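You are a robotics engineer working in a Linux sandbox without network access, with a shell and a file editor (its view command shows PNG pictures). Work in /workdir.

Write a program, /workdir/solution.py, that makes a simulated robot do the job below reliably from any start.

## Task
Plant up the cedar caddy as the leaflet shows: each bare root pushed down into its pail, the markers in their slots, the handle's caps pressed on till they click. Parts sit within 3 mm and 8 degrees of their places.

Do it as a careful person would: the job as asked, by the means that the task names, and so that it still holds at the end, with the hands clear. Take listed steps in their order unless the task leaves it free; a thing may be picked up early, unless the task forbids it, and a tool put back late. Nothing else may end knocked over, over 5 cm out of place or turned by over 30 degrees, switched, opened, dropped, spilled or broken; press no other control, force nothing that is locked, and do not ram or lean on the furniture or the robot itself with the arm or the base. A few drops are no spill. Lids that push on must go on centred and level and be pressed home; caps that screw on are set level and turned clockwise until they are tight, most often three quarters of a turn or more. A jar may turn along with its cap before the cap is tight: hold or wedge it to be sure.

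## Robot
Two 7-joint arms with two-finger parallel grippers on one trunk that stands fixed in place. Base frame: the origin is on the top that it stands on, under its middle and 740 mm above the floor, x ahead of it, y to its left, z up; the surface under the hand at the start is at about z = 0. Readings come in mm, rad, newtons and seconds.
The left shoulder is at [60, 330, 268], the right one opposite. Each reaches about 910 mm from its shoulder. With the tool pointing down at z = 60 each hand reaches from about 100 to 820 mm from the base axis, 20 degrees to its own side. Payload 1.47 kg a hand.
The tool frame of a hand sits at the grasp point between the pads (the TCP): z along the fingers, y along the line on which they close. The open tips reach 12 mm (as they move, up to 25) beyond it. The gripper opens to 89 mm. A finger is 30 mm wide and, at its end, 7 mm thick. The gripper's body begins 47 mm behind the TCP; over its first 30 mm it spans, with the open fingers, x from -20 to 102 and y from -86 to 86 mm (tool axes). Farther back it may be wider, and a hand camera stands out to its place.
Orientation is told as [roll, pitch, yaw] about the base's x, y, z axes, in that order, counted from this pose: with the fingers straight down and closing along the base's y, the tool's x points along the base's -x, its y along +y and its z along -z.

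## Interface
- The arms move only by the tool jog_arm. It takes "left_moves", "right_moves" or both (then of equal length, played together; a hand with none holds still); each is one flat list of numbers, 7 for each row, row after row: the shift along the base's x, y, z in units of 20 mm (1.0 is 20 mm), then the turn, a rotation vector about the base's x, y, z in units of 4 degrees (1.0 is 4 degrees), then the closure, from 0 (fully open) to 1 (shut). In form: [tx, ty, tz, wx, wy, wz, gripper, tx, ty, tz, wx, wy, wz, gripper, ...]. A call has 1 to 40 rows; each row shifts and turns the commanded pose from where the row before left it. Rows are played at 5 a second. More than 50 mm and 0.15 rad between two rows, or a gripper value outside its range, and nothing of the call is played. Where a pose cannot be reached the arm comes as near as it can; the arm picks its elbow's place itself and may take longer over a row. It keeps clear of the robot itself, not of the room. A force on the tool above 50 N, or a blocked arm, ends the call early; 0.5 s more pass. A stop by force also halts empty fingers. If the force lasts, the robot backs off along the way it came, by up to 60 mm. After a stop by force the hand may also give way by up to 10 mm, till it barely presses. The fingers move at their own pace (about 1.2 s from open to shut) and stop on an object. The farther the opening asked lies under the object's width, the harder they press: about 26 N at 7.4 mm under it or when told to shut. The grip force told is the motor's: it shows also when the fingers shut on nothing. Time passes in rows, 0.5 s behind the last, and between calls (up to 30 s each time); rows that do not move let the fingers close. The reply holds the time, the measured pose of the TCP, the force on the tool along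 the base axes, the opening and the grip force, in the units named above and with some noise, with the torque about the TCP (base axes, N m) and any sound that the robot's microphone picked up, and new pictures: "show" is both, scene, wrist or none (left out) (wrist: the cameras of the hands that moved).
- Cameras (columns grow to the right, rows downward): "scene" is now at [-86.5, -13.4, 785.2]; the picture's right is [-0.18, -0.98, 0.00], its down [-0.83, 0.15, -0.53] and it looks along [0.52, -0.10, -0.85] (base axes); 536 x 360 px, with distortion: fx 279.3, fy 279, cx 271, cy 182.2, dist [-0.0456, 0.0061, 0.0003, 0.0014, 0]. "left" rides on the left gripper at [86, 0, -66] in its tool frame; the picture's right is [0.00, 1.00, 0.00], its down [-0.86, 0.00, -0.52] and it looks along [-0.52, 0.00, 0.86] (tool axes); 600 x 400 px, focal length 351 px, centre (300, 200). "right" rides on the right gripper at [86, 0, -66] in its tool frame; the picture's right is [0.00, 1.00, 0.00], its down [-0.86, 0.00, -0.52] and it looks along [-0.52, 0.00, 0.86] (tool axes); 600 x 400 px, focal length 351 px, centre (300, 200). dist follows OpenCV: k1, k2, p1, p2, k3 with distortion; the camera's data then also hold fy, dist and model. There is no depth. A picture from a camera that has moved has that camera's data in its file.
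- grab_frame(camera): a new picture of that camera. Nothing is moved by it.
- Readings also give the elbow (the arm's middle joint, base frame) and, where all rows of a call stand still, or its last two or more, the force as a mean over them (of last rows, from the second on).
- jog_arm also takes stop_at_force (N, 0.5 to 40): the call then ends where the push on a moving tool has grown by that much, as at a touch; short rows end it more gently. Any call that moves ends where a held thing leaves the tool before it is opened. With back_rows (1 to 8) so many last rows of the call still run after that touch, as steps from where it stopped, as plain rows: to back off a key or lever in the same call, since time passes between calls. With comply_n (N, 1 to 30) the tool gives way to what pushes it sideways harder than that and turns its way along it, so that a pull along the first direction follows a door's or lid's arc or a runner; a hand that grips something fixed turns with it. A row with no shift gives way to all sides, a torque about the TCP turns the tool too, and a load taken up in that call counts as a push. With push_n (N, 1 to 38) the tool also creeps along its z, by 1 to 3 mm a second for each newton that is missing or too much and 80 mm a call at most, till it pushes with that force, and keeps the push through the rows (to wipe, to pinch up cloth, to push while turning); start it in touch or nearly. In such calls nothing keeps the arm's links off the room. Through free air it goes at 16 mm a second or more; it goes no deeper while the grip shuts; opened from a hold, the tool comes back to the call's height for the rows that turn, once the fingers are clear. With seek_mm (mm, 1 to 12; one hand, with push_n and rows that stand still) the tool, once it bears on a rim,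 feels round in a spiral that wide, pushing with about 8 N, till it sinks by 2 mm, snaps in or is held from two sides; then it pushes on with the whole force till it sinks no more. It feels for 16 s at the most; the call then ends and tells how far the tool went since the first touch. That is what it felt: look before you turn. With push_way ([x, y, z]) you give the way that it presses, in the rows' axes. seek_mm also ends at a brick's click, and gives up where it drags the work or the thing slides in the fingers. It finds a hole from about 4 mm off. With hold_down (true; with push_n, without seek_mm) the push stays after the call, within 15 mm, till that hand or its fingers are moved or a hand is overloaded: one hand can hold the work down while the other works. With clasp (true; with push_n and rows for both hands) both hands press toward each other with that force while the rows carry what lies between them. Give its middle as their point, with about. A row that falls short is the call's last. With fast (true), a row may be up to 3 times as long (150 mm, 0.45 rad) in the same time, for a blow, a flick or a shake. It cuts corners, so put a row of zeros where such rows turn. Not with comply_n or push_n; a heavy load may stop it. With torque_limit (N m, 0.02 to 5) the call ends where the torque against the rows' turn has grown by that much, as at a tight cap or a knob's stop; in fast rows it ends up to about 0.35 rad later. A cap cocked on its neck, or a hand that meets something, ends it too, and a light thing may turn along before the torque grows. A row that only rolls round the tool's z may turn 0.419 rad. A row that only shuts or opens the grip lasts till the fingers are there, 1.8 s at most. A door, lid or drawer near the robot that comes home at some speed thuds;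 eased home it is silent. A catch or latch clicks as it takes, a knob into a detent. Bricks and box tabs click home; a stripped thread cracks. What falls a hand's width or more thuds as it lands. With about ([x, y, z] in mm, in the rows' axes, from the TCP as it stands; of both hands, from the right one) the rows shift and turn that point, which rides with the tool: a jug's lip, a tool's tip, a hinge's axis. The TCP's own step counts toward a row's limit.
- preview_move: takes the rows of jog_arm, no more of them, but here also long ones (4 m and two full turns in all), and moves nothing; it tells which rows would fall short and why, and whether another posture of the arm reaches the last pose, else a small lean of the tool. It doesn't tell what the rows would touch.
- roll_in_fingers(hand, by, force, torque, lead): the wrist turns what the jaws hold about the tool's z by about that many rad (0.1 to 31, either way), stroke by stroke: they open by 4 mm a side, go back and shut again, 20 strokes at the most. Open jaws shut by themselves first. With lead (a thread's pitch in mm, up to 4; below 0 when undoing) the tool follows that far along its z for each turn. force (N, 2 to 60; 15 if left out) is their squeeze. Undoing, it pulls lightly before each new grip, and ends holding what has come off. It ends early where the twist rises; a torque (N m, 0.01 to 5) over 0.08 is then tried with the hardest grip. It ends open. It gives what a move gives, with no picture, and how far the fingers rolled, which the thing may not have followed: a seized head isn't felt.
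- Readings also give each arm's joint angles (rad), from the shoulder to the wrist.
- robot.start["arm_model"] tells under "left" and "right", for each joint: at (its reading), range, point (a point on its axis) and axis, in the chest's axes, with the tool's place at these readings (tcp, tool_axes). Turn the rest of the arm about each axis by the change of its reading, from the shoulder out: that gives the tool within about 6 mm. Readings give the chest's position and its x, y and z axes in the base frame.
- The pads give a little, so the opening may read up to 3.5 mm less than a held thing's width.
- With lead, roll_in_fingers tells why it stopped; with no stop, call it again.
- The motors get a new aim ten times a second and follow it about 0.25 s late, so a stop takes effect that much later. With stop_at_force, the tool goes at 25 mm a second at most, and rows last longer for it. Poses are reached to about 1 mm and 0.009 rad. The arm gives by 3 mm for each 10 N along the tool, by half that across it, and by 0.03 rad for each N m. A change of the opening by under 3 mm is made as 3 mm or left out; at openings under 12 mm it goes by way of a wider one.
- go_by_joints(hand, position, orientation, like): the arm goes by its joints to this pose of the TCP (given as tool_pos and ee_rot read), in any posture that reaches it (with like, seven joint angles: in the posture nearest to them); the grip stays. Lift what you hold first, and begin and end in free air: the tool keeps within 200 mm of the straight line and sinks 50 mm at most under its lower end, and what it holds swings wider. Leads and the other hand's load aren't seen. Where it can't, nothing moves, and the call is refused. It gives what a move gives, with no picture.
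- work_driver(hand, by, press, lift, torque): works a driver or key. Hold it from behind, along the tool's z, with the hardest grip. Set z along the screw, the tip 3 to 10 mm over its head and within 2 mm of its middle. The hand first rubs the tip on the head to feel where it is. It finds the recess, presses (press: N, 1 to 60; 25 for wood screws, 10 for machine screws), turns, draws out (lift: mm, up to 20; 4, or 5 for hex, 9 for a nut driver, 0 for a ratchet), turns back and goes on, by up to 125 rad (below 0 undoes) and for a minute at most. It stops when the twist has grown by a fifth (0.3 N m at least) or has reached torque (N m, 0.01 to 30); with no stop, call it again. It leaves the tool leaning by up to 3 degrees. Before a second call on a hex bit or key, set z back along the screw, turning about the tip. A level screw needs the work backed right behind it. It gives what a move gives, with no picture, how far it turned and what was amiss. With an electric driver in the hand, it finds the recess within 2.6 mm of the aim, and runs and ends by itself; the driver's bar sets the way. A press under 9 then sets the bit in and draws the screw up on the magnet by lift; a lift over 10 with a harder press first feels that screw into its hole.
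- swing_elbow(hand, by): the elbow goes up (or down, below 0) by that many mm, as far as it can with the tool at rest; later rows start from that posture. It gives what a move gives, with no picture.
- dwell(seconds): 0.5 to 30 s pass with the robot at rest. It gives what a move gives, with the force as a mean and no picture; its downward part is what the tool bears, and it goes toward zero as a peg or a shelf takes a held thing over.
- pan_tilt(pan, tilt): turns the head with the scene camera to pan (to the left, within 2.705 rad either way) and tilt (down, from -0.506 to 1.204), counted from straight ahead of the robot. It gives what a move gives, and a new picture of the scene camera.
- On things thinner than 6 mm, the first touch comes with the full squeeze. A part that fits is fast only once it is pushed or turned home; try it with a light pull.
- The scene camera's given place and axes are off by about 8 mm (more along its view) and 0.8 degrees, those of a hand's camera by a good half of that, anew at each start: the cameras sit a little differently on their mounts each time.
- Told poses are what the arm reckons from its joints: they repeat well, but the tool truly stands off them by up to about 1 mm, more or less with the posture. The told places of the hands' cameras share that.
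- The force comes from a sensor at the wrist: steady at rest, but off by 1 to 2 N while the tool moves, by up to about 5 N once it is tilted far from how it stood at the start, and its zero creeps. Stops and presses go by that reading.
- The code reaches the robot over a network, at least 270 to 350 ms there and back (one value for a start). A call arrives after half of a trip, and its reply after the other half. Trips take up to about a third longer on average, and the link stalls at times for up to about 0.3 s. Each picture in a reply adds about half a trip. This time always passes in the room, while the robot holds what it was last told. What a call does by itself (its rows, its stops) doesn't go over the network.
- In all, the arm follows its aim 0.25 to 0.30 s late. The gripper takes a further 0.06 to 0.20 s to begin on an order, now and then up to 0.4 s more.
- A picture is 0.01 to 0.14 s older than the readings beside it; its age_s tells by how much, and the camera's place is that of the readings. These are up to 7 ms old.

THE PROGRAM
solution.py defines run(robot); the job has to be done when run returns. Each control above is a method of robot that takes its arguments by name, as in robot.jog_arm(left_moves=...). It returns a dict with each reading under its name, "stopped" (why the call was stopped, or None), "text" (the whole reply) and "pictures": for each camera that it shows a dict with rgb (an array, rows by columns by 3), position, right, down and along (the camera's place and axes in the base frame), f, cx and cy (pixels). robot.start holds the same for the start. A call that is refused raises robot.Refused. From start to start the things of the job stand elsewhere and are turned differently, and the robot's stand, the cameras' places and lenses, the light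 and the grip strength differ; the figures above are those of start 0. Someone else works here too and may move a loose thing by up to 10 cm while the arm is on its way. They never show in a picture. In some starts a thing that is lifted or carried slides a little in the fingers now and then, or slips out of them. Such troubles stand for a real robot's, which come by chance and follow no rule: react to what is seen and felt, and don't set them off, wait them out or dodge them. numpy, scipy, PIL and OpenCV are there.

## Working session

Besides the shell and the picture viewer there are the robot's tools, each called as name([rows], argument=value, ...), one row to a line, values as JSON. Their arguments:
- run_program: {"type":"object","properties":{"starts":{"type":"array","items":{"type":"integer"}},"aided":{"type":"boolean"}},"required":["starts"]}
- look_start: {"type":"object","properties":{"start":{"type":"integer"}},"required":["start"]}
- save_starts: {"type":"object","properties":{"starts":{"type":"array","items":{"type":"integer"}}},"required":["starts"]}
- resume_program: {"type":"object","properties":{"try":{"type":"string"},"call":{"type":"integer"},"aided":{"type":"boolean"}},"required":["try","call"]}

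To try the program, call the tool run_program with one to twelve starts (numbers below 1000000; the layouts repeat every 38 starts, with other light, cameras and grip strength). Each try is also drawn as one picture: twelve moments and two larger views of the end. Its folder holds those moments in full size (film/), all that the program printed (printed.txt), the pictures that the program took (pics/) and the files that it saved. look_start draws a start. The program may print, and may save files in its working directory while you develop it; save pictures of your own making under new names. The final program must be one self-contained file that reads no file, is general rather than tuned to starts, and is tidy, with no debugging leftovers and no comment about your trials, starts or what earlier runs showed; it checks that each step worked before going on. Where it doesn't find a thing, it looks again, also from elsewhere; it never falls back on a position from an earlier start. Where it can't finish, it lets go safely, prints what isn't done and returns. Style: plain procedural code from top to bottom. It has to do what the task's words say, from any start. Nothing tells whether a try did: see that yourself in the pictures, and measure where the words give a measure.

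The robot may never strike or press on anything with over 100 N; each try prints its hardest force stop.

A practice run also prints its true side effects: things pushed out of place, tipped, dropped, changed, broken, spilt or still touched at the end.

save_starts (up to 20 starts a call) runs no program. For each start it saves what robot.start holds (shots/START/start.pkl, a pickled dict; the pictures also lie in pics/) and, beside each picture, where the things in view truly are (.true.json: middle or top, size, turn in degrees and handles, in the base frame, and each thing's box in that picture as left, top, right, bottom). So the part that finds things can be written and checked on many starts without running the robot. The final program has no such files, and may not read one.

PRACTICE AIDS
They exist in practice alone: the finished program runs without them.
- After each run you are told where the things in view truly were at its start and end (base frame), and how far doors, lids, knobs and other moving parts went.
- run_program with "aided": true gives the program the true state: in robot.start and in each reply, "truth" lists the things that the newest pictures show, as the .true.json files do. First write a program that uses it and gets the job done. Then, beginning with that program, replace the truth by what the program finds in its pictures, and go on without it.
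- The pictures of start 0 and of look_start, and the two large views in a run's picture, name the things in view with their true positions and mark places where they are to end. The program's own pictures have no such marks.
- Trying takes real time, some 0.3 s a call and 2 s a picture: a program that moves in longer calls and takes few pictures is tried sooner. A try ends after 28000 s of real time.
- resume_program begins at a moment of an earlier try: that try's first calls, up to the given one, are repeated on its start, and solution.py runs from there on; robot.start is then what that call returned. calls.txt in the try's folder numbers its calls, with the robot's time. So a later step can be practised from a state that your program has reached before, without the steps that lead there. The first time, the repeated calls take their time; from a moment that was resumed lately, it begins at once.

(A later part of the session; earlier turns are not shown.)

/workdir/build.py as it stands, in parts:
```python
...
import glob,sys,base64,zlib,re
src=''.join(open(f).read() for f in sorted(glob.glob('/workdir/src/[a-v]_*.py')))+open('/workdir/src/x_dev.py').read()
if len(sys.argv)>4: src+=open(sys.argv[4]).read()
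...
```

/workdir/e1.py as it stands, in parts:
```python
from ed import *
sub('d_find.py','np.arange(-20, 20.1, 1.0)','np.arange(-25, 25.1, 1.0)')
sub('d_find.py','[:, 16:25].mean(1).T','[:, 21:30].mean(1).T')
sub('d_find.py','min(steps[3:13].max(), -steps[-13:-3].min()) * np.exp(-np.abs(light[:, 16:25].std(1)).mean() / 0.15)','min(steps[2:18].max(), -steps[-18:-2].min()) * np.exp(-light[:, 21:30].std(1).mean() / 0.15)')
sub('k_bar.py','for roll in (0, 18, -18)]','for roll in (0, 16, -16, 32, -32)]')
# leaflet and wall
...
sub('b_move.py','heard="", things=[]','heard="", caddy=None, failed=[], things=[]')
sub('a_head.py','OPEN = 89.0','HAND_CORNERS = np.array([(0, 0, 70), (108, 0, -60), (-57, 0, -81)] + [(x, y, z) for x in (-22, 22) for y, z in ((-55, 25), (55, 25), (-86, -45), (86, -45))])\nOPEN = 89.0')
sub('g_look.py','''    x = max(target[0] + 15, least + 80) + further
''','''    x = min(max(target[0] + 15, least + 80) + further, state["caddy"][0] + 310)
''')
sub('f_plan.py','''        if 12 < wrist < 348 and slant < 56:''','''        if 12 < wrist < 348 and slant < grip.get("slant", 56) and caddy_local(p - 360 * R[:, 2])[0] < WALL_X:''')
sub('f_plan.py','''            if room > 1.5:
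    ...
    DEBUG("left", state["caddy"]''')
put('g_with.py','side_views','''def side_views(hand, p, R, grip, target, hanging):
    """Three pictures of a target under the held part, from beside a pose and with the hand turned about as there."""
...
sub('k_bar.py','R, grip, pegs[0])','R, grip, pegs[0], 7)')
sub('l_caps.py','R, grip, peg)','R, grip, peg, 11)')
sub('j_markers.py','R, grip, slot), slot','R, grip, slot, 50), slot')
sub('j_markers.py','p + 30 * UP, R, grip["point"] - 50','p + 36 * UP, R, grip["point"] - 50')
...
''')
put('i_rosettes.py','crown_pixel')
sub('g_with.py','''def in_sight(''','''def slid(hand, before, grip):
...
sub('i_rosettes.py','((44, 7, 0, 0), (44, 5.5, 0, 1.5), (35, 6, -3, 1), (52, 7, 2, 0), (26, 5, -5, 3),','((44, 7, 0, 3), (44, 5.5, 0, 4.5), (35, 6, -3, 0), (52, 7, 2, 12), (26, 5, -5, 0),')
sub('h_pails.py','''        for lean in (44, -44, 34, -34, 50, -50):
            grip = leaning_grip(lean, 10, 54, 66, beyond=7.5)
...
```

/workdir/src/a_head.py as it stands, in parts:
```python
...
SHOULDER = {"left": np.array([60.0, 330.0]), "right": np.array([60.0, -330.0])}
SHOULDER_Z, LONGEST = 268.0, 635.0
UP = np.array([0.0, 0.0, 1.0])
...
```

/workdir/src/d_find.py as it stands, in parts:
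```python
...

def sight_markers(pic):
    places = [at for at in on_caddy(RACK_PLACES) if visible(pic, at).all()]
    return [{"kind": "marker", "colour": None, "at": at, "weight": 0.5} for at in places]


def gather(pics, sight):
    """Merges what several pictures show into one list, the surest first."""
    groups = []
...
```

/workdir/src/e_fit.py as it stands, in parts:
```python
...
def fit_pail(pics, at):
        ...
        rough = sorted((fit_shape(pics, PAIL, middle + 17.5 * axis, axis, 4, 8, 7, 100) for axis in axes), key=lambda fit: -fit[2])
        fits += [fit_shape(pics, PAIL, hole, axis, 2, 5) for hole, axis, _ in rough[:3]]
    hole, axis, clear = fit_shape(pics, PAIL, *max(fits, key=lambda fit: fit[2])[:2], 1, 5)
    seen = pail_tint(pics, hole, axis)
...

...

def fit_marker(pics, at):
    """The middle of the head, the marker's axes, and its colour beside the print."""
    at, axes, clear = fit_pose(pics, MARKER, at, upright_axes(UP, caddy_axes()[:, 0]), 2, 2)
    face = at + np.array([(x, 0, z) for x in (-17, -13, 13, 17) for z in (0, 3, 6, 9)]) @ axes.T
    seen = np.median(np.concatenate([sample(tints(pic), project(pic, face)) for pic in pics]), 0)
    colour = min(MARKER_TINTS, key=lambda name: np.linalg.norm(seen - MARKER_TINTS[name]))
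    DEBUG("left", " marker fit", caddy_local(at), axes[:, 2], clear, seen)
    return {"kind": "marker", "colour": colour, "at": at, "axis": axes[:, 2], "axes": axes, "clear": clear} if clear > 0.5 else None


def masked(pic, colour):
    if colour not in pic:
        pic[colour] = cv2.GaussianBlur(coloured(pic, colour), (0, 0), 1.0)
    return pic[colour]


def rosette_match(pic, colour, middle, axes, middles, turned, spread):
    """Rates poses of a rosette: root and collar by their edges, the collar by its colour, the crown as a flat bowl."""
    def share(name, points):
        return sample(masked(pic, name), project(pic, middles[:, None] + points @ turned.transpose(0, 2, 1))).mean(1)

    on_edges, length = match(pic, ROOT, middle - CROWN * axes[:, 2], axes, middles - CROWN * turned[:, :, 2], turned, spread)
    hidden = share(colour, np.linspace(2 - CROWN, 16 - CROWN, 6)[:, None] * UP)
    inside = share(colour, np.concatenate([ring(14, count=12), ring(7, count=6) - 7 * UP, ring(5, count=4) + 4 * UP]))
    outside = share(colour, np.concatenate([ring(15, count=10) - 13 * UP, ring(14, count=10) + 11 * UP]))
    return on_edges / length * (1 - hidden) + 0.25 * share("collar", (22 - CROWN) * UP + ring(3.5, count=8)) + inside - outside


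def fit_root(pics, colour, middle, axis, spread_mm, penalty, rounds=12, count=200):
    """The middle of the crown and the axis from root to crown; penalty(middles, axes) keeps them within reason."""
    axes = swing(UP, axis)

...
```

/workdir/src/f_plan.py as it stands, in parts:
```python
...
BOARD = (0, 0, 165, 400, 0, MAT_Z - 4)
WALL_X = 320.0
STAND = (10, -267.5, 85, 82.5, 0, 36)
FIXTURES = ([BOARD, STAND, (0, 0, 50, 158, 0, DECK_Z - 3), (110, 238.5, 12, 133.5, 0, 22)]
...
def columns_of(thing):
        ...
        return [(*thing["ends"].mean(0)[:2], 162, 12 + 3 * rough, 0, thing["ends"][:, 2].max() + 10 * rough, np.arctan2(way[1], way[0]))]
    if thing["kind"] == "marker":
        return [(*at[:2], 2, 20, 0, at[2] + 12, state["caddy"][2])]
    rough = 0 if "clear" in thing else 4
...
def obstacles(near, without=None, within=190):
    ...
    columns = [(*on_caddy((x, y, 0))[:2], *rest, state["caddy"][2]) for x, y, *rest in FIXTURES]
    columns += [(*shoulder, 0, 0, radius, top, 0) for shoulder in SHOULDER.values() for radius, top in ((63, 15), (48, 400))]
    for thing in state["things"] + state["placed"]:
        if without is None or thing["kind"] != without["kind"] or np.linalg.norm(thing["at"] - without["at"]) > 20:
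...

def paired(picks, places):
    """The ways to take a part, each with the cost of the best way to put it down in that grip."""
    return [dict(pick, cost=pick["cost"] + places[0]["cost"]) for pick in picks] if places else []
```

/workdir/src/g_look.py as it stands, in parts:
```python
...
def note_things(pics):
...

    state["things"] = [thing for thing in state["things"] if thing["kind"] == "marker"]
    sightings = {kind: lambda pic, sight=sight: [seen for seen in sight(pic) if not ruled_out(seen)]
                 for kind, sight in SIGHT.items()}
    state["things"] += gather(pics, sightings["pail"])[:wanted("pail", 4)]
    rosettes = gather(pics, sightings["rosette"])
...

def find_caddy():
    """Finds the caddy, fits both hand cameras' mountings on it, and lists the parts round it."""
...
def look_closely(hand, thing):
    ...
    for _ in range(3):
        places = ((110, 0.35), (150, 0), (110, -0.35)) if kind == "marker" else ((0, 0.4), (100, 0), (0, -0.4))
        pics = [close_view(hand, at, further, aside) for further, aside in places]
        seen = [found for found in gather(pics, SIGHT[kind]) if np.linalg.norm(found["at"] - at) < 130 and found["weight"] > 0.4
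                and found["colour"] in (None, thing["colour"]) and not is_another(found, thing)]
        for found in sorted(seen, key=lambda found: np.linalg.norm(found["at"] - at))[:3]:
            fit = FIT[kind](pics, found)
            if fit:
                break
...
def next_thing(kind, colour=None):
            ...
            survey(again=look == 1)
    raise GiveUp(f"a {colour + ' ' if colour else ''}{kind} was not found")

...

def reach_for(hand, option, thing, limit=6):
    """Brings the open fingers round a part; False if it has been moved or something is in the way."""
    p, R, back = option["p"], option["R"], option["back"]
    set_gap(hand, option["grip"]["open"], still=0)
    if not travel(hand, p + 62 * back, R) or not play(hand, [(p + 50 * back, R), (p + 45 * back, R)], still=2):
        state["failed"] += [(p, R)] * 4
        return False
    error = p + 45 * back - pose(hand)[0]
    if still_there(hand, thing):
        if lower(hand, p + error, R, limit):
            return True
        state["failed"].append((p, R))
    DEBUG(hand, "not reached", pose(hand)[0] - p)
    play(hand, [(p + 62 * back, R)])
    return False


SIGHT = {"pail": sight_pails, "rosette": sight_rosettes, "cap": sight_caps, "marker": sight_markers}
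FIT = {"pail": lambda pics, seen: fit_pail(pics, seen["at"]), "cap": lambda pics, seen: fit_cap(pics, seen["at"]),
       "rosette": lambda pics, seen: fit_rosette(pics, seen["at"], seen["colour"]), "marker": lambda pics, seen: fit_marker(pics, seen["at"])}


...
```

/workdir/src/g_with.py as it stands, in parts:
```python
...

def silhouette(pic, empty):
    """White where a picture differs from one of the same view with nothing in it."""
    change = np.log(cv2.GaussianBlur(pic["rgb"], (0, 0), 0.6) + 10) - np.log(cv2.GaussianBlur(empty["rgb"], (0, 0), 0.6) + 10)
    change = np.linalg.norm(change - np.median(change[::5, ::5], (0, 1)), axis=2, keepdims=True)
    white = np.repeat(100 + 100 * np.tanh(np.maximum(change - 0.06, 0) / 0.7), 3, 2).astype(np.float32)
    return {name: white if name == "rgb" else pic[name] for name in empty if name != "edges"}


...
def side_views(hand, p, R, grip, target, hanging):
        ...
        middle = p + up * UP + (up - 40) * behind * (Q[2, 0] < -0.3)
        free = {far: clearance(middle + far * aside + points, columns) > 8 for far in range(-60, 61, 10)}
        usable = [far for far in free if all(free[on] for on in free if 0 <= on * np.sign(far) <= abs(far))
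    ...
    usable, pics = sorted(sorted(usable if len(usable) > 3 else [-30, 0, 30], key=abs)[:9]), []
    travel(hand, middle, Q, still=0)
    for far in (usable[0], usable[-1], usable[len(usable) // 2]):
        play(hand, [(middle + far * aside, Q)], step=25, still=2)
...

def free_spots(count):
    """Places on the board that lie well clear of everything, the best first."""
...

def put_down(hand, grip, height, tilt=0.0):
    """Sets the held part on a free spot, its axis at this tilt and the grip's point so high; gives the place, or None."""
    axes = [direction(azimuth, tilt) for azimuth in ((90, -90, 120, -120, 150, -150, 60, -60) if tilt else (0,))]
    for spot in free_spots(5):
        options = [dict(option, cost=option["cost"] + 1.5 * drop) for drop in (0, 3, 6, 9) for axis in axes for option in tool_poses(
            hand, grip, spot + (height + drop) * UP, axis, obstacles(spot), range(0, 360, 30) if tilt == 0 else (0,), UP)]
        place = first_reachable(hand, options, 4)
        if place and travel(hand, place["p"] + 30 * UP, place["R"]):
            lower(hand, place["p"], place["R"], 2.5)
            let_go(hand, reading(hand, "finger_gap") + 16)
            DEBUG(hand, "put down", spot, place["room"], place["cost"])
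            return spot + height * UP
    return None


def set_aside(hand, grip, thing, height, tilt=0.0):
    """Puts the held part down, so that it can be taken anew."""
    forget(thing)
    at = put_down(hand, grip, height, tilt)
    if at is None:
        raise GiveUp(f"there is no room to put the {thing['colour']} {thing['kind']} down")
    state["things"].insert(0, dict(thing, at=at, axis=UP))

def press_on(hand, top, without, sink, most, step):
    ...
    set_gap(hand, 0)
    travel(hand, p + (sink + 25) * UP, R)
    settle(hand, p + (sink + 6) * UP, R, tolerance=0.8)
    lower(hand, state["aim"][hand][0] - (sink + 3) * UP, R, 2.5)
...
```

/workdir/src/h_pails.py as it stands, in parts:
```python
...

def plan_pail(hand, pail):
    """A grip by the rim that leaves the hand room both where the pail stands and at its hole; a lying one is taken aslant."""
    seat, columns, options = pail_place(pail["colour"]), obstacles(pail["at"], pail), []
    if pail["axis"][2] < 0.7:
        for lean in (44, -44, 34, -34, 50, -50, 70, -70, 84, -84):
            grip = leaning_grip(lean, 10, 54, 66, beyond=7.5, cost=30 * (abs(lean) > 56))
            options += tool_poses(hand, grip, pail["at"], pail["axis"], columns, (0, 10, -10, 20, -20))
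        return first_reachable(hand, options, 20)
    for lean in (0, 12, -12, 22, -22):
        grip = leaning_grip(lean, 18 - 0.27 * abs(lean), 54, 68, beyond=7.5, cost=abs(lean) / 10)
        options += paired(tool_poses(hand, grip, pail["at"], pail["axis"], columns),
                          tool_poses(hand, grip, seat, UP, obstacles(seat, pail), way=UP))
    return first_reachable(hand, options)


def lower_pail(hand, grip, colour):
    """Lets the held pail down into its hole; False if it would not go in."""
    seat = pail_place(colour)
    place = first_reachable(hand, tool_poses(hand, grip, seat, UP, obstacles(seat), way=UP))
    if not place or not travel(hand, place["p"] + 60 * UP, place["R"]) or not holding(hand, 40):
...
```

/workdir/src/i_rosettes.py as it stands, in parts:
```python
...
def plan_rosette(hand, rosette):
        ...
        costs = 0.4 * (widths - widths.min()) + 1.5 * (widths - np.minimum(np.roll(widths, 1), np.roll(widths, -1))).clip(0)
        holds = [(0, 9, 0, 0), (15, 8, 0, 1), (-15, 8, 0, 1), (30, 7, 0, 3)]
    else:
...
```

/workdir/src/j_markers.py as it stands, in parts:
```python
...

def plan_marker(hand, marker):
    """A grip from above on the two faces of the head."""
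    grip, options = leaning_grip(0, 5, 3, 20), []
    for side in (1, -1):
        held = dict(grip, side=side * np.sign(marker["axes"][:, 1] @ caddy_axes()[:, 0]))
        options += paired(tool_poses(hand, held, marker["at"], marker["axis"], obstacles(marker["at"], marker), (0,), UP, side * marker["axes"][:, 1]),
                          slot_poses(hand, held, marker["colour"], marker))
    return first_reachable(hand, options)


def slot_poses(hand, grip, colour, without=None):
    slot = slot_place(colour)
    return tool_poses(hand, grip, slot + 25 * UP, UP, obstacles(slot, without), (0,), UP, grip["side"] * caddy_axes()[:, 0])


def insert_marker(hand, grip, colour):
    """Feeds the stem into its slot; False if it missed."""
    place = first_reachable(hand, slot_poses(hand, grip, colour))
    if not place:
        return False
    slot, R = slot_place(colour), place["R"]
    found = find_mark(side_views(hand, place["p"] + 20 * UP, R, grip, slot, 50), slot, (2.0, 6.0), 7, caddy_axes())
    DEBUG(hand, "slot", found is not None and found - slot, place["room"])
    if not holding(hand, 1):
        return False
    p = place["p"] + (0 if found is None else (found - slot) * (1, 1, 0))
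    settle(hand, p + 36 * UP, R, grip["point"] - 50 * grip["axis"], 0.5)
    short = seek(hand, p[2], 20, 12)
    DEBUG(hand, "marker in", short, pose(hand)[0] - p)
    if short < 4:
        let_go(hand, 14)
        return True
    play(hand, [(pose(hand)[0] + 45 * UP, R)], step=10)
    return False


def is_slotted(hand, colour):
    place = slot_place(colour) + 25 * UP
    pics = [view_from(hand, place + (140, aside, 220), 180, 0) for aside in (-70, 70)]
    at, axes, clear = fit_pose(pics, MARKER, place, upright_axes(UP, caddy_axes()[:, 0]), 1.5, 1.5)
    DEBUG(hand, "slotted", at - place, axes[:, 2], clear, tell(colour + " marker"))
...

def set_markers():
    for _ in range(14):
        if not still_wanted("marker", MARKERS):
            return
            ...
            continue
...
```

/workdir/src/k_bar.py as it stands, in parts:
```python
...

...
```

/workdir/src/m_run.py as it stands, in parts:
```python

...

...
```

```bash
cd /workdir
python - <<'E'
from ed import *
# ---- planning returns options; the choice of hand
put('g_look.py','choose_grip','''
def cheapest(options):
    return min((option["cost"] for option in options), default=np.inf)


def choose_grip(thing, plan):
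    """Measures a part and plans its grip, with the handier hand unless the other does much better. No grip if it is gone or hemmed in."""
    distance = {hand: np.linalg.norm(thing["at"][:2] - SHOULDER[hand]) for hand in HANDS}
    usual = {"pail": "left", "marker": "left", "rosette": "right"}.get(thing["kind"])
    first = min(HANDS, key=lambda hand: distance[hand] - 250 * (hand == usual and distance[hand] < 620))
    for hand in (first, other(first)):
        park(other(hand))
        if not (measure_bar if thing["kind"] == "bar" else look_closely)(hand, thing) and hand == first:
            forget(thing, True)
            DEBUG(hand, "not there", thing["kind"], thing["at"])
            return hand, None
        options = plan(hand, thing)
        yields = hand == first and "hemmed in" not in thing and cheapest(options) > 35 and cheapest(plan(other(hand), thing)) < cheapest(options) - 15
        pick = None if yields else first_reachable(hand, options, 20, 25 if thing["kind"] == "bar" else 1000)
        DEBUG(hand, thing["kind"], thing["colour"], thing["at"], thing["axis"], thing["clear"], len(options),
              pick and (pick["room"], pick["cost"], pick["grip"]["lean"], pick["grip"]["shut"], pick["grip"]["open"]))
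        if pick:
            state["picks"][hand] = pick
            return hand, pick
        if not yields and not plan(other(hand), thing):
            break
    thing["hemmed in"] = thing.get("hemmed in", 0) + 1
    if thing["hemmed in"] > 2:
        raise GiveUp(f"there is no room to take a {thing['kind']}")
    forget(thing)
    state["things"].append(thing)
    return hand, None
''')
put('g_look.py','reach_for','''
def reach_for(hand, option, thing, limit=6):
    """Brings the open fingers round a part; False if it has been moved or something is in the way."""
    p, R, back = option["p"], option["R"], option["back"]
    set_gap(hand, option["grip"]["open"], still=0)
    if not travel(hand, p + 62 * back, R) or not play(hand, [(p + 50 * back, R), (p + 45 * back, R)], still=2):
        state["failed"] += [(p, R)] * 4
        return False
    error = p + 45 * back - pose(hand)[0]
    if still_there(hand, thing):
        if lower(hand, p + error, R, limit) or np.linalg.norm(pose(hand)[0] - p) < 3.5:
            return True
        state["failed"].append((p, R))
    DEBUG(hand, "not reached", pose(hand)[0] - p)
    play(hand, [(p + 62 * back, R)])
    return False
''')
put('f_plan.py','paired','''
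def paired(picks, places):
    """The ways to take a part, each with the cost of the best way to its place in that grip, or else of setting it aside."""
    return [dict(pick, cost=pick["cost"] + min(places[0]["cost"] if places else ASIDE, ASIDE), direct=bool(places)) for pick in picks]
''')
sub('f_plan.py','WALL_X = 320.0','WALL_X = 320.0\nASIDE = 45.0')
sub('f_plan.py','for radius, top in ((63, 15), (48, 400))]','for radius, top in ((63, 15), (48, 400))]\n    columns += [(*MAST, 0, 0, radius, top, 0) for radius, top in ((55, 45), (32, 400))]')
sub('a_head.py','SHOULDER_Z, LONGEST','MAST = np.array([-14.0, 0.0])\nSHOULDER_Z, LONGEST')
# ---- pails
put('h_pails.py','plan_pail','''
def plan_pail(hand, pail):
    """A grip by the rim that leaves the hand room both where the pail is and at its hole; a lying one is taken aslant."""
    seat, columns, tilt, options = pail_place(pail["colour"]), obstacles(pail["at"], pail), angle(pail["axis"], UP), []
    leans = (0, 12, 22) if tilt < 45 else (44, 34, 50, 70, 84) if tilt < 135 else (180, 145)
    for lean in {side * lean for lean in leans for side in (1, -1)} - {-180}:
        if tilt < 45:
            grip = leaning_grip(lean, 18 - 0.27 * abs(lean), 54, 68, beyond=7.5, cost=abs(lean) / 10)
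            options += paired(tool_poses(hand, grip, pail["at"], pail["axis"], columns),
                              tool_poses(hand, grip, seat, UP, obstacles(seat, pail), way=UP))
        else:
            grip = leaning_grip(lean, 10, 54, 66, beyond=7.5 if tilt < 135 else -25, cost=30 * (abs(lean) > 56 and lean != 145))
            options += tool_poses(hand, grip, pail["at"], pail["axis"], columns, (0, 10, -10, 20, -20) if tilt < 135 else range(0, 360, 20))
    for side in (1, -1) if 45 < tilt < 135 else ():
        for lean in (0, 15, -15):
            ends = {"axis": np.array([0.0, side, 0]), "point": np.array([0, 17.5 * side, 15.0]), "shut": 50, "open": 64, "lean": 90, "cost": 40}
            options += tool_poses(hand, ends, pail["at"], pail["axis"], columns, (lean,))
    return options
''')
sub('i_rosettes.py','    return first_reachable(hand, options)\n','    return options\n')
sub('i_rosettes.py','holds = [(0, 9, 0, 0), (15, 8, 0, 1), (-15, 8, 0, 1), (30, 7, 0, 3)]','holds = [(0, 9, 0, 0), (15, 8, 0, 1), (-15, 8, 0, 1), (30, 7, 0, 3), (0, 9, 7, 9), (0, 9, -7, 9)]')
sub('l_caps.py','    return first_reachable(hand, options, 20)\n','    return options\n')
sub('l_caps.py','''        for lean in (0, 12, -12):
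            for wide in (40, 31):
                grip = leaning_grip(lean, 7.5 - 0.25 * abs(lean), 22, wide, cost=abs(lean) / 6 + (40 - wide) / 4)
''','''        for lean, across in ((0, 0), (12, 0), (-12, 0), (0, 9), (0, -9)):
            for wide in (40, 31):
                grip = leaning_grip(lean, 7.5 - 0.25 * abs(lean), 22, wide, across=across, cost=abs(lean) / 6 + abs(across) / 2 + (40 - wide) / 4)
''')
put('k_bar.py','plan_bar','''
def swings_free(hand, pick, place):
    """Whether the bar's far end stays off the robot while the hand turns from one pose to the other."""
    a, b = polar(hand, pick["p"], pick["R"]), polar(hand, place["p"], place["R"])
    ends = np.array([(p - (300 - pick["grip"]["point"][0]) * R[:, 0])[:2] for p, R in (unpolar(hand, q) for q in np.linspace(a, b, 25))])
    gaps = [np.linalg.norm(ends - column, axis=1) for column in (MAST, *SHOULDER.values())]
    return abs(a[3] - b[3]) < 2.8 and all(gap.min() > min(gap[0] - 1, 85) for gap in gaps)


def plan_bar(hand, bar):
    """A grip near one end, with the hand's camera over the hole there."""
    options = []
    for end, far in (bar["ends"], bar["ends"][::-1]):
        axes = bar_axes(unit(end - far), bar["axis"])
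        for side in (side for side in (1, -1) if side * axes[:, 0] @ caddy_axes()[:, 1] > -0.5):
            pegs = peg_places(side)
            for along, depth, wide in [(along, depth, wide) for along in (60, 75, 100, 130) for depth in (3.5, 1) for wide in (40, 32)]:
                grip = dict(leaning_grip(0, depth, 22, wide, across=along, cost=(along - 60) / 8 + (3.5 - depth) + (40 - wide) / 4),
                            side=side, rest={"kind": "bar", "at": end - 7 * axes[:, 2], "axes": axes})
                picks = tool_poses(hand, grip, grip["rest"]["at"], bar["axis"], obstacles(end - along * axes[:, 0], bar), (0,), None, -axes[:, 1])
                places = tool_poses(hand, grip, pegs[0] - 19 * UP, UP, obstacles(pegs[0], bar), (0,), UP, np.cross(pegs[0] - pegs[1], UP))
                if picks and places and swings_free(hand, picks[0], places[0]):
                    options += paired(picks, places)
    return options
''')
sub('k_bar.py','    top, _, clear = fit_shape(pics[:2], PEG','    if not pics:\n        return False\n    top, _, clear = fit_shape(pics[:2], PEG')
sub('l_caps.py','''    at, _, clear = fit_pose(pics, BAR_ON_PEG, peg - 19 * UP, bar_axes(unit(peg - far), UP), 2, 0.3)
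    DEBUG(hand, "peg", at + 19 * UP - peg, clear, place["room"])
    if not holding(hand, 15):
        return False
''','''    if not pics or not holding(hand, 15):
        return False
    at, _, clear = fit_pose(pics, BAR_ON_PEG, peg - 19 * UP, bar_axes(unit(peg - far), UP), 2, 0.3)
    DEBUG(hand, "peg", at + 19 * UP - peg, clear, place["room"])
''')
sub('g_with.py','''free = {far: clearance(middle + far * aside + points, columns) > 8 for far in range(-60, 61, 10)}''',
'''free = {far: clearance(middle + far * aside + points, columns) > 8 and stretch(hand, middle + far * aside, Q) < LONGEST + 6
                for far in range(-60, 61, 10)}''')
sub('g_with.py','''    travel(hand, middle, Q, still=0)
''','''    if not travel(hand, within_reach(hand, middle, Q), Q):
        return []
''')
sub('g_with.py','''    travel(hand, p + (sink + 25) * UP, R)
''','''    if not travel(hand, p + (sink + 25) * UP, R):
        state["failed"] += [(p, R)] * 4
        return np.inf
''')
put('g_with.py','put_down','''
def put_down(hand, grip, height, tilt=0.0):
    """Sets the held part on a free spot, its axis at this tilt and the grip's point so high; gives the place, or None.

    A lying part is turned so that there is room to take it aslant from its top.
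    """
    axes, aslant = [direction(azimuth, tilt) for azimuth in (range(0, 360, 30) if tilt else (0,))], leaning_grip(40, 5, 33, 56)
    options = []
    for spot in free_spots(5):
        columns = obstacles(spot)
        for axis in axes:
            again = min(cheapest(tool_poses(hand, aslant, spot + 22 * UP, rotation(turn * UP) @ axis, columns, (0,))) for turn in (0,)) if tilt else 0
            options += [dict(option, spot=spot, cost=option["cost"] + 1.5 * drop + min(again, 60)) for drop in (0, 3, 6, 9) for option in tool_poses(
                hand, grip, spot + (height + drop) * UP, axis, columns, range(0, 360, 30) if tilt == 0 else (0,), UP)]
    place = first_reachable(hand, options, 12, 25)
    if not place or not travel(hand, place["p"] + 30 * UP, place["R"]):
        return None
    lower(hand, place["p"], place["R"], 2.5)
    let_go(hand, reading(hand, "finger_gap") + 16)
    DEBUG(hand, "put down", place["spot"], place["room"], place["cost"])
    return place["spot"] + height * UP
''')
sub('g_with.py','again = min(cheapest(tool_poses(hand, aslant, spot + 22 * UP, rotation(turn * UP) @ axis, columns, (0,))) for turn in (0,)) if tilt else 0','again = cheapest(tool_poses(hand, aslant, spot + 22 * UP, axis, columns, (0,))) if tilt else 0')
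sub('g_with.py','''raise GiveUp(f"there is no room to put the {thing['colour']} {thing['kind']} down")''','''raise GiveUp(f"there is no room to put a {thing['kind']} down")''')
E
grep -n "def seat_pails" -A32 src/h_pails.py | head -5; cat > t_x.py <<'E'
from dev import *
P=loadrun('044_start35')
for p in P[-8:]: print(p['call'],p['hand'],[ (t['centre'],t['tilt'],t['yaw']) for t in truths(p,'green pail')])
sheet([p['rgb'] for p in P[-6:]],cols=3)
E
python t_x.py; tail -12 runs/044_start35/debug.txt | cut -c1-160
```

```text
54:def seat_pails():
55-    for _ in range(16):
56-        if not still_wanted("pail", PAILS):
57-            return
58-        pail = next_thing("pail")
183 right [([524.0, 111.0, 32.0], 83, 86.0)]
185 right [([524.0, 111.0, 32.0], 83, 86.0)]
188 left [([524.0, 111.0, 32.0], 83, 86.0)]
190 left [([524.0, 111.0, 32.0], 83, 86.0)]
192 left [([524.0, 111.0, 32.0], 83, 86.0)]
195 right [([524.0, 111.0, 32.0], 83, 86.0)]
197 right [([524.0, 111.0, 32.0], 83, 86.0)]
199 right [([524.0, 111.0, 32.0], 83, 86.0)]
#125 t266 l pail green [528. 174.8 52. ] [-0.02 -0.01 1. ] 0.79 (17.59 11.30 0 54 68) | F [-0.2 -0.2 0.2] gap 68.0 0.0  
#128 t272 l there 0.77 [ 0.6 0.6 -1.4] | F [ 0. -0.3 -0.3] gap 68.0 0.1  
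#133 STOP stopped in row 5 (left hand): the held thing left the tool; the commanded pose is now the 
#133 THUD
#143 t305 l  arms' offset [-0.23 -0.61 -0.16] | F [-0.2 -0.3 -0.4] gap 47.2 0.0  
#164 t334 l pail green [522.8 93.6 34.6] [-0.05 -0.99 0.13] 0.90 None | F [-0.3 -0.6 0.2] gap 47.2 0.0  
#171 t354 r pail green [521.9 94.5 34.5] [-0.05 -0.99 0.13] 0.90 None | F [-0.3 -0.2 0.1] gap 88.8 0.0  
#178 t372 l pail green [522.8 93.8 34.3] [-0.05 -0.99 0.13] 0.90 None | F [ 0.1 -0.2 0.3] gap 47.2 0.0  
#185 t393 r pail green [522.1 94.5 34.5] [-0.05 -0.99 0.13] 0.90 None | F [-0.1 -0.2 0.1] gap 88.8 0.2  
#192 t410 l pail green [522.5 93.5 34.2] [-0.05 -0.99 0.13] 0.89 None | F [ 0.3 -0.3 0.2] gap 47.2 0.1  
#199 t430 r pail green [522.  94.6 34.2] [-0.05 -0.99 0.13] 0.92 None | F [-0.5 -0.1 -0.3] gap 88.8 0.0  
GIVEUP there is no room to take the green pail
```

View /workdir/pics/a.png

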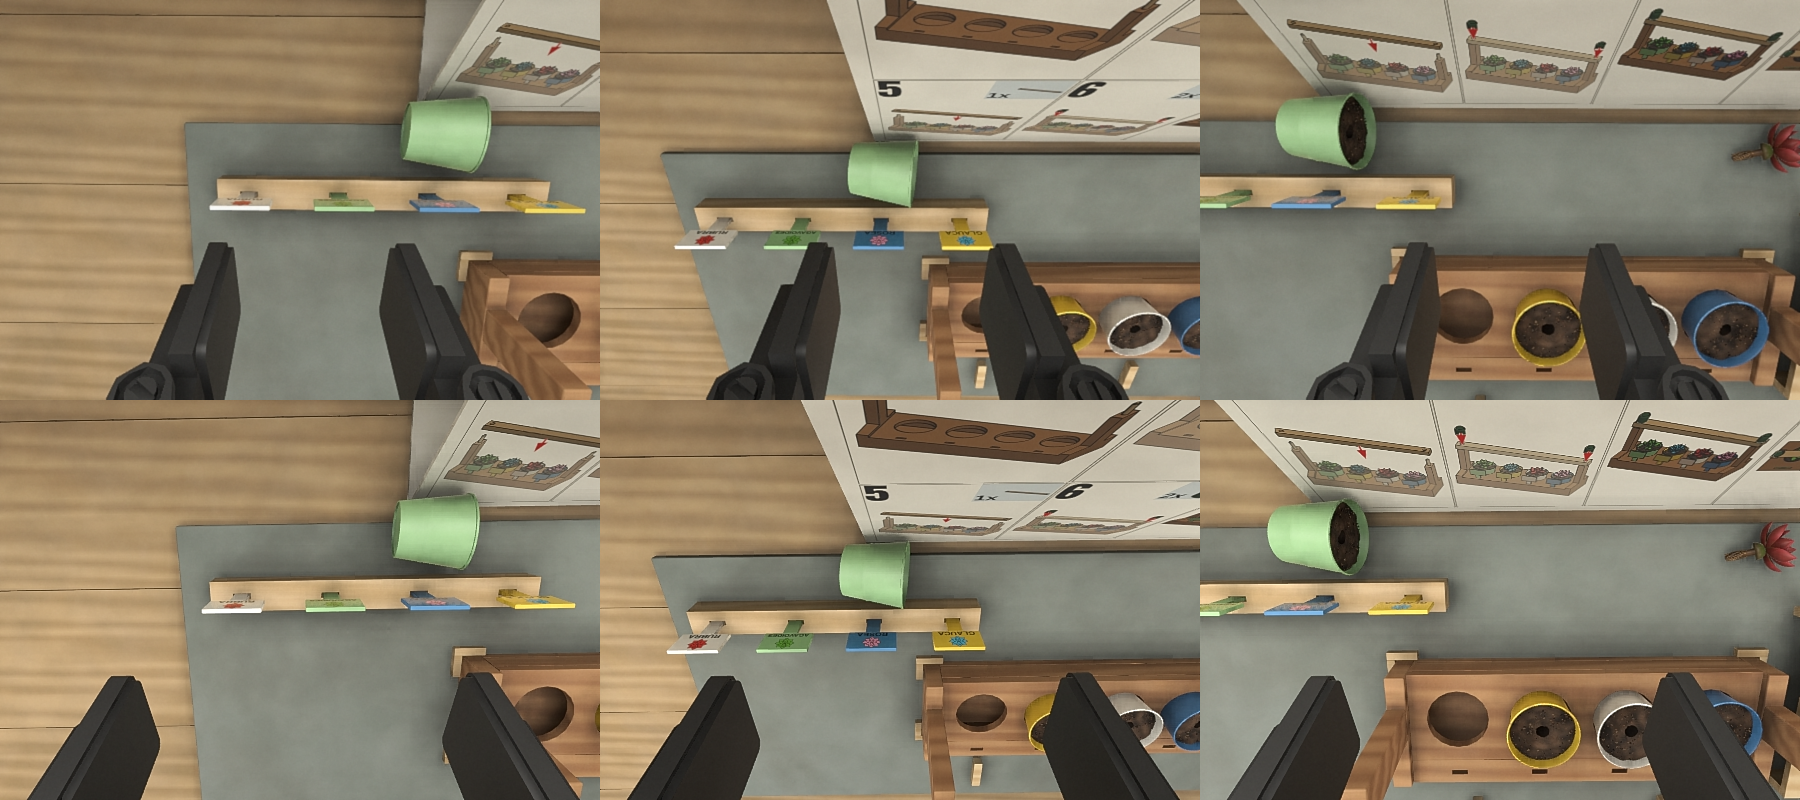

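```bash
cd /workdir && python - <<'E'
from ed import *
sub('f_plan.py','''    return [dict(pick, cost=pick["cost"] + min(places[0]["cost"] if places else ASIDE, ASIDE), direct=bool(places)) for pick in picks]''',
'''    return [dict(pick, cost=pick["cost"] + min(cheapest(places), ASIDE)) for pick in picks]''')
put('g_look.py','cheapest')
sub('f_plan.py','def paired(','def cheapest(options):\n    return min((option["cost"] for option in options), default=np.inf)\n\n\ndef paired(')
put('h_pails.py','plan_pail','''
def plan_pail(hand, pail):
    """A grip by the rim with room both where the pail stands and at its hole; a fallen one is taken aslant, or as it can be."""
    seat, columns, tilt, options = pail_place(pail["colour"]), obstacles(pail["at"], pail), angle(pail["axis"], UP), []
    if tilt < 45:
        for lean in (0, 12, -12, 22, -22):
            grip = leaning_grip(lean, 18 - 0.27 * abs(lean), 54, 68, beyond=7.5, cost=abs(lean) / 10)
            options += paired(tool_poses(hand, grip, pail["at"], pail["axis"], columns),
                              tool_poses(hand, grip, seat, UP, obstacles(seat, pail), way=UP))
        return options
    if tilt < 135:
        grips = [leaning_grip(side * lean, 10, 54, 66, beyond=7.5, cost=30 * (lean > 56)) for lean in (44, 34, 50, 70, 84) for side in (1, -1)]
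        grips += [dict(leaning_grip(90, 0, 50, 64, cost=40), axis=np.array([0.0, side, 0]), point=np.array([0, 17.5 * side, 15])) for side in (1, -1)]
    else:
        grips = [leaning_grip(lean, 10, 48, 66, beyond=-25, cost=30 * (lean == 180)) for lean in (135, -135, 180)]
    turns = (0, 10, -10, 20, -20) if tilt < 135 else range(0, 360, 20)
    return [option for grip in grips for option in tool_poses(hand, grip, pail["at"], pail["axis"], columns, turns)]
''')
put('h_pails.py','seat_pails','''
def seat_pails():
    for _ in range(24):
        if not still_wanted("pail", PAILS):
            return
        pail = next_thing("pail")
        hand, pick = choose_grip(pail, plan_pail)
        if not pick or not reach_for(hand, pick, pail):
            continue
        set_gap(hand, pick["grip"]["shut"] - 6)
        shift(hand, 70 * UP, step=20)
        grip, colour, lowered = pick["grip"], pail["colour"], False
        for attempt in range(3):
            if (attempt or pail["axis"][2] < 0.7) and holding(hand, 40) and angle(grip["axis"], -UP) < 56:
                grip = measure_held(hand, grip, PAIL) or grip
            if not holding(hand, 40) or angle(grip["axis"], -UP) > 30:
                break
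            lowered = lower_pail(hand, grip, colour)
            if lowered:
                break
        if lowered and is_seated(hand, colour):
            forget(pail)
            state["placed"].append(dict(pail, at=pail_place(colour), axis=UP))
        elif not lowered and holding(hand, 40):
            lean = angle(grip["axis"], -UP)
            set_aside(hand, grip, pail, *((42.5, 0) if lean < 55 else (27, 84) if lean < 150 else (7.5, 180)))
    raise GiveUp("the pails could not all be seated")
''')
sub('e_fit.py','''        fits += [fit_shape(pics, PAIL, hole, axis, 2, 5) for hole, axis, _ in rough[:3]]
''','''        fits += [fit_shape(pics, PAIL, hole, axis, 2, 5) for hole, axis, _ in rough[:3]] + [fit_shape(pics, PAIL, middle - 17 * UP, -UP, 4, 4)]
''')
sub('g_with.py','''    axes, aslant = [direction(azimuth, tilt) for azimuth in (range(0, 360, 30) if tilt else (0,))], leaning_grip(40, 5, 33, 56)
    options = []
''','''    lying, aslant, options = 0 < tilt < 180, leaning_grip(40, 5, 33, 56), []
''')
sub('g_with.py','''        for axis in axes:
            again = cheapest(tool_poses(hand, aslant, spot + 22 * UP, axis, columns, (0,))) if tilt else 0
''','''        for axis in (direction(azimuth, tilt) for azimuth in (range(0, 360, 30) if lying else (0,))):
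            again = cheapest(tool_poses(hand, aslant, spot + 22 * UP, axis, columns, (0,))) if lying else 0
''')
sub('g_with.py','range(0, 360, 30) if tilt == 0 else (0,), UP)]','(0,) if lying else range(0, 360, 30), UP)]')

# ---- markers
put('d_find.py','sight_markers','''
def sight_markers(pic):
    """The places in the rack, and markers that lie about."""
    places = [at for at in on_caddy(RACK_PLACES) if visible(pic, at).all()]
    return [{"kind": "marker", "colour": colour, "at": at, "weight": 0.6}
            for colour, at in [(None, at) for at in places] + painted(pic, "marker", 14.0, 500, 1900)]
''')
put('e_fit.py','fit_marker','''
def fit_marker(pics, at):
    """The middle of the head, the marker's axes, and its colour beside the print."""
    at, axes, clear = fit_pose(pics, MARKER, at, upright_axes(UP, caddy_axes()[:, 0]), 2, 2)
    face = at + np.array([(x, 0, z) for x in (-17, -13, 13, 17) for z in (0, 3, 6, 9)]) @ axes.T
    seen = np.median(np.concatenate([sample(tints(pic), project(pic, face)) for pic in pics]), 0)
    colour = min(MARKER_TINTS, key=lambda name: np.linalg.norm(seen - MARKER_TINTS[name]))
    DEBUG("left", " marker fit", caddy_local(at), axes[:, 2], clear, seen)
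    return {"kind": "marker", "colour": colour, "at": at, "axis": axes[:, 2], "axes": axes, "clear": clear} if clear > 0.6 else None


def repainted(pic, white):
    """The same view with only a pale shape on a dark ground."""
    plain = {name: pic[name] for name in ("hand", "free", "at", "axes", "f", "middle")}
    return dict(plain, rgb=np.repeat(100 + 100 * white[..., None], 3, 2).astype(np.float32))


def fit_fallen_marker(pics, at, colour):
    """The same for a marker that lies or leans: first by the patch of its paint, then by its edges."""
    seen, middle = nearest_blobs(pics, colour + " paint", at, 350)
    if middle is None:
        return None
    shapes, pics = [repainted(pic, blob["mask"]) for pic, blob in seen], [pic for pic, _ in seen]
    starts = [upright_axes(direction(azimuth, tilt), UP) for azimuth in range(0, 360, 20) for tilt in (90, 60, 115)]
    rough = sorted((fit_pose(shapes, MARKER, middle + 9 * axes[:, 2], axes, 2, np.array([8, 6, 20]), 5, 80) for axes in starts), key=lambda fit: -fit[2])
    fits = [fit_pose(shapes, MARKER, at, axes, 1.5, np.array([5, 4, 12])) for at, axes, _ in rough[:5]]
    at, axes, clear = max((fit_pose(pics, MARKER, at, axes, 1, 3) for at, axes, _ in sorted(fits, key=lambda fit: -fit[2])[:3]), key=lambda fit: fit[2])
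    axes = upright_axes(axes[:, 2], axes[:, 1] * np.sign(axes[2, 1]))
    DEBUG("left", " fallen marker", at, axes[:, 2], axes[:, 1], [fit[2] for fit in fits], clear)
    return {"kind": "marker", "colour": colour, "at": at, "axis": axes[:, 2], "axes": axes, "clear": clear} if clear > 0.55 else None
''')
put('g_with.py','silhouette','''
def silhouette(pic, empty):
    """Pale where a picture differs from one of the same view with nothing in it."""
    change = np.log(cv2.GaussianBlur(pic["rgb"], (0, 0), 0.6) + 10) - np.log(cv2.GaussianBlur(empty["rgb"], (0, 0), 0.6) + 10)
    change = np.linalg.norm(change - np.median(change[::5, ::5], (0, 1)), axis=2)
    return repainted(pic, np.tanh(np.maximum(change - 0.06, 0) / 0.7))
''')
sub('g_look.py','''"marker": lambda pics, seen: fit_marker(pics, seen["at"])}''','''
       "marker": lambda pics, seen: fit_fallen_marker(pics, seen["at"], seen["colour"]) if seen["colour"] else fit_marker(pics, seen["at"])}''')
sub('g_look.py','seen["colour"]), \n','seen["colour"]),\n')
sub('g_look.py','''        places = ((110, 0.35), (150, 0), (110, -0.35)) if kind == "marker" else ((0, 0.4), (100, 0), (0, -0.4))
''','''        places = ((110, 0.35), (150, 0), (110, -0.35)) if kind == "marker" else ((0, 0.4), (100, 0), (0, -0.4))
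        places += ((0, 0.3), (0, -0.3)) * (kind == "marker" and thing["colour"] is not None)
''')
sub('g_look.py','''        for found in sorted(seen, key=lambda found: np.linalg.norm(found["at"] - at))[:3]:
            fit = FIT[kind](pics, found)
''','''        for found in sorted(seen, key=lambda found: np.linalg.norm(found["at"] - at) - 200 * (found["colour"] is None))[:5]:
            fit = FIT[kind](pics, found)
''')
sub('g_look.py','''    state["things"] = [thing for thing in state["things"] if thing["kind"] == "marker"]
''','''    state["things"] = [thing for thing in state["things"] if thing["kind"] == "marker"]
    missing = wanted("marker", 4) - len(state["things"])
''')
sub('g_look.py','''    state["things"] += gather(pics, sightings["pail"])''','''    state["things"] += [thing for thing in gather(pics, sightings["marker"]) if thing["colour"]][:missing] if missing > 0 else []
    state["things"] += gather(pics, sightings["pail"])''')
sub('f_plan.py','''    if thing["kind"] == "marker":
        return''','''    if thing["kind"] == "marker" and axis[2] < 0.95:
        return [(*(at + h * axis)[:2], 0, 0, radius, (at + h * axis)[2] + 3, 0) for h, radius in ((0, 23), (-25, 8), (-42, 8))]
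    if thing["kind"] == "marker":
        return''')
put('j_markers.py','plan_marker','''
def plan_marker(hand, marker):
    """A grip from above on the two faces of the head; a fallen marker is pinched by the edges of its stem."""
    columns, options = obstacles(marker["at"], marker), []
    for side in (1, -1):
        if marker["axis"][2] > 0.8:
            grip = dict(leaning_grip(0, 5, 3, 20), side=side * np.sign(marker["axes"][:, 1] @ caddy_axes()[:, 0]))
            places = slot_poses(hand, grip, marker["colour"], marker)
            options += paired(tool_poses(hand, grip, marker["at"], marker["axis"], columns, (0,), UP, side * marker["axes"][:, 1]), places) if places else []
            continue
        for lean, along, wide in [(lean, along, wide) for lean in (90, 75, 105, 60) for along in (34, 42, 50) for wide in (26, 19)]:
            rise = 15 * abs(np.cos(np.radians(lean))) * (along < 45)
            grip = leaning_grip(side * lean, 2.0 + rise * 0, 12, wide, -along, cost=abs(lean - 90) / 3 + (along - 34) / 4 + (26 - wide) / 3 + 4 * (side < 0))
            options += tool_poses(hand, grip, marker["at"], marker["axis"], columns, (0, 180), closing=marker["axes"][:, 0])
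    return options


def hand_over(giver, held):
    """The other hand takes a marker by the faces of its head; held is the head's place and axes in the giver's tool axes."""
    taker, side = other(giver), 1 if giver == "right" else -1
    head, axes = np.array([330.0, 0.0, 330.0]), upright_axes(unit((0, side, 1)), (0, -side, 1))
    R, grip = axes @ held[1].T, dict(leaning_grip(0, 5, 3, 20), side=0)
    Q = upright_axes(-axes[:, 2], np.cross(-axes[:, 2], (1, 0, 0)))
    set_gap(taker, 24, still=0)
    if not travel(giver, head - R @ held[0], R) or not travel(taker, head - Q @ (grip["point"] + 90 * UP), Q, 420):
        return None
    pics = []
    for aside in (45, -35, 0):
        play(taker, [(head - Q @ (grip["point"] + (0, aside, 70)), Q)], step=20, still=2)
        pics.append(take_picture(taker))
    head, axes, clear = fit_pose(pics, MARKER, head, axes, 2.5, 4)
    DEBUG(taker, "handed", head, axes[:, 2], axes[:, 1], clear)
    Q = upright_axes(-axes[:, 2], axes[:, 1] * np.sign(axes[:, 1] @ Q[:, 1]))
    p = head + 0.5 * axes[:, 1] - Q @ grip["point"]
    if clear > 0.4 and holding(giver, 6) and play(taker, [(p - 40 * Q[:, 2], Q), (p - 30 * Q[:, 2], Q)], step=10, still=2):
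        if lower(taker, 2 * p - 30 * Q[:, 2] - pose(taker)[0], Q, 3):
            set_gap(taker, 0, still=5)
            if holding(taker, 1):
                let_go(giver, 30, -R[:, 2])
                park(giver)
                return grip
    set_gap(taker, 24, still=4)
    play(taker, [(p - 90 * Q[:, 2], Q)], step=15)
    park(taker)
    return None
''')
sub('j_markers.py','''            rise = 15 * abs(np.cos(np.radians(lean))) * (along < 45)
''','')
sub('j_markers.py','2.0 + rise * 0','2')
put('j_markers.py','slot_poses','''
def slot_poses(hand, grip, colour, without=None):
    """The marker keeps the face that it showed in the rack; one that has fallen goes in either way round."""
    slot = slot_place(colour)
    return tool_poses(hand, grip, slot + 25 * UP, UP, obstacles(slot, without), (0,) if grip["side"] else (0, 180), UP,
                      (grip["side"] or 1) * caddy_axes()[:, 0])
''')
sub('j_markers.py','''    found = find_mark(side_views(hand, place["p"] + 20 * UP, R, grip, slot, 50), slot, (2.0, 6.0), 7, caddy_axes())
''','''    pics = side_views(hand, place["p"] + 20 * UP, R, grip, slot, 50)
    found = find_mark(pics, slot, (2.0, 6.0), 7, caddy_axes())
''')
sub('j_markers.py','''    if not holding(hand, 1):
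        return False
    p = ''','''    if not pics or not holding(hand, 1):
        return False
    p = ''')
sub('j_markers.py','short = seek(hand, p[2], 20, 12)','short = seek(hand, p[2], 20, 28, 12)')
sub('l_caps.py','short = seek(hand, p[2], 7, 8)','short = seek(hand, p[2], 7, 18, 8)')
put('g_with.py','seek','''
def seek(hand, seat_z, inside, rim, push):
    """Comes down on an opening and, where it meets the rim, feels its way in; gives how far above its seat the hand has stayed."""
    p, R = state["aim"][hand]
    lower(hand, p * (1, 1, 0) + (seat_z - 2) * UP, R, 3)
    above = pose(hand)[0][2] - seat_z
    DEBUG(hand, " touch", above)
    if above <= inside:
        push_down(hand, seat_z - 3, push, 1.0)
    elif above < rim:
        play(hand, [], still=4, push_n=push, seek_mm=4, push_way=[0.0, 0.0, -1.0])
        DEBUG(hand, " sought", pose(hand)[0][2] - seat_z)
    return pose(hand)[0][2] - seat_z
''')
put('j_markers.py','set_markers','''
def set_markers():
    for _ in range(20):
        if not still_wanted("marker", MARKERS):
            return
        marker = next_thing("marker")
        hand, pick = choose_grip(marker, plan_marker)
        if not pick or not reach_for(hand, pick, marker, 4):
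            continue
        grip, colour, fallen, inserted = pick["grip"], marker["colour"], marker["axis"][2] <= 0.8, False
        if fallen and not state["reply"]["stopped"]:
            lower(hand, pose(hand)[0] - 3 * pick["back"], pick["R"], 2)
        set_gap(hand, 0, still=5)
        p, R = pose(hand)
        play(hand, [(p + up * UP, pick["R"]) for up in (8, 20, 70)], step=12)
        if fallen and holding(hand, 6):
            taken = hand_over(hand, ((marker["at"] - p) @ R, R.T @ marker["axes"]))
            if not taken:
                put_back(hand)
                continue
            hand, grip = other(hand), taken
        for _ in range(3):
            if not inserted and holding(hand, 1):
                grip = measure_held(hand, grip, MARKER) or grip
                inserted = holding(hand, 1) and insert_marker(hand, grip, colour)
        if inserted and is_slotted(hand, colour):
            forget(marker)
            state["placed"].append(dict(marker, at=slot_place(colour) + 25 * UP, axis=UP))
        elif not inserted and holding(hand, 1):
            set_aside(hand, grip, marker, 42, 50)
    raise GiveUp("the markers could not all be set")
''')
# ---- the whole job
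put('m_run.py','put_back')
open('src/m_run.py','w').write('''

# ---------------------------------------------------------------- the whole job

def run(robot):
    begin(robot)
    steps = [("seating the pails", seat_pails), ("planting the rosettes", plant_rosettes), ("setting the markers", set_markers),
             ("fitting the handle bar", fit_handle), ("pressing on the caps", press_caps)]
    try:
        look_round()
        while steps:
            steps[0][1]()
            steps.pop(0)
        print("The caddy is planted up.")
    except (GiveUp, robot.Refused) as trouble:
        print(f"Stopped: {trouble}. Not done: {', '.join(name for name, _ in steps)}.")
    for hand in sorted(HANDS, key=lambda hand: abs(pose(hand)[0][1])):
        try:
            put_back(hand)
            park(hand)
        except robot.Refused:
            print(f"The {hand} hand could not be taken aside.")
''')
sub('g_with.py','def free_spots(','''def put_back(hand):
    """Lets go of a held part where it was taken, or else low over a free spot."""
    if holding(hand, 1):
        state["aim"][hand] = pose(hand)
        shift(hand, 50 * UP, step=10)
        pick = state["picks"].get(hand) or {"p": free_spots(1)[0] + 40 * UP, "R": facing(180), "back": UP}
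        if travel(hand, pick["p"] + 70 * UP, pick["R"]):
            lower(hand, pick["p"], pick["R"], 3)
            let_go(hand, reading(hand, "finger_gap") + 12, pick["back"])


def free_spots(''')
put('g_look.py','find_caddy','''
def calibration_views(hand):
    """Pictures of the caddy from all round."""
    pics, middle = [], on_caddy((0, 0, DECK_Z))
    bearing = np.degrees(polar(hand, middle, FINGERS_DOWN)[0])
    for wrist, pitch, height, along, across in ((180, 22, 360, 0.15, 0), (270, 22, 270, 0.15, 0), (320, 10, 290, 0.35, 0.1),
                                                (90, 22, 270, 0.15, 0), (40, 10, 290, 0.35, -0.1)):
        place = middle + height * (UP + facing(bearing + wrist)[:, :2] @ (along, across))
        pics.append(view_from(hand, place, bearing + wrist, pitch))
    return pics + [view_from(hand, middle + (40, aside, 270), 180, 22) for aside in (110, -110)]


def find_caddy():
    """Finds the caddy and fits both hand cameras' mountings on it; keeps their pictures of the table."""
    state["views"] = []
    for hand in ("right", "left"):
        park(other(hand))
        for attempt, place in enumerate(((400, -60, 480), (430, -220, 470), (430, 120, 470), (520, -60, 480))):
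            if attempt or state["caddy"] is None:
                state["fix"][hand] = np.zeros(7)
                state["caddy"] = search_caddy(view_from(hand, place, 200 if hand == "right" else 160, 25))
            if state["caddy"] is not None:
                pics = calibration_views(hand)
                if calibrate(hand, pics):
                    break
        else:
            raise GiveUp("the caddy was not found")
        learn_grey(hand, pics)
        state["views"] += pics[:1] + pics[-2:] + [view_from(hand, place, yaw, pitch) for *place, yaw, pitch in survey_places(hand, False)]
''')
sub('g_look.py','''raise GiveUp(f"a {colour + ' ' if colour else ''}{kind} was not found")''','''raise GiveUp(f"no more {colour + ' ' if colour else ''}{kind} was found")''')
sub('x_dev.py','DEV_MEASURE=False\n','')
E
cat > final.py <<'E'
"""final.py -> solution.py without dev code"""
import glob,re
src=''.join(open(f).read() for f in sorted(glob.glob('/workdir/src/[a-v]_*.py')))
out=[]; L=src.split('\n'); i=0
while i<len(L):
    if L[i].lstrip().startswith('DEBUG('):
        d=0
        while True:
            d+=L[i].count('(')-L[i].count(')'); i+=1
            if d==0: break
        continue
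    out.append(L[i]); i+=1
src='\n'.join(out); assert 'DEBUG' not in src and 'tell(' not in src
compile(src,'solution','exec'); open('/workdir/solution.py','w').write(src); print(len(out),'lines')
E
python final.py; python -m pyflakes solution.py 2>&1 | head
cat > x2.py <<'E'
def drop_marker():
    for k in range(2):
        marker=[t for t in state['things'] if t['kind']=='marker' and t['colour'] is None][k]
        hand,pick=choose_grip(marker,plan_marker); reach_for(hand,pick,marker,4); set_gap(hand,0,still=5)
        play(hand,[(pose(hand)[0]+up*UP,pick['R']) for up in (8,20,45+25*k)],step=12); set_gap(hand,20,still=5); shift(hand,50*UP)
        state['things'].remove(marker); state['things'].insert(0,marker)
def two_markers():
    state['things']=[t for t in state['things'] if t['kind']!='marker' or t['colour']]
    state['placed']+=[dict(kind='marker',colour=c,at=slot_place(c)+25*UP,axis=UP) for c in MARKERS if c not in [t['colour'] for t in state['things'] if t['kind']=='marker']]
    set_markers()
E
python build.py look_round,drop_marker,two_markers - - x2.py
```

```text
2054 lines
python3.13: No module named pyflakes
```

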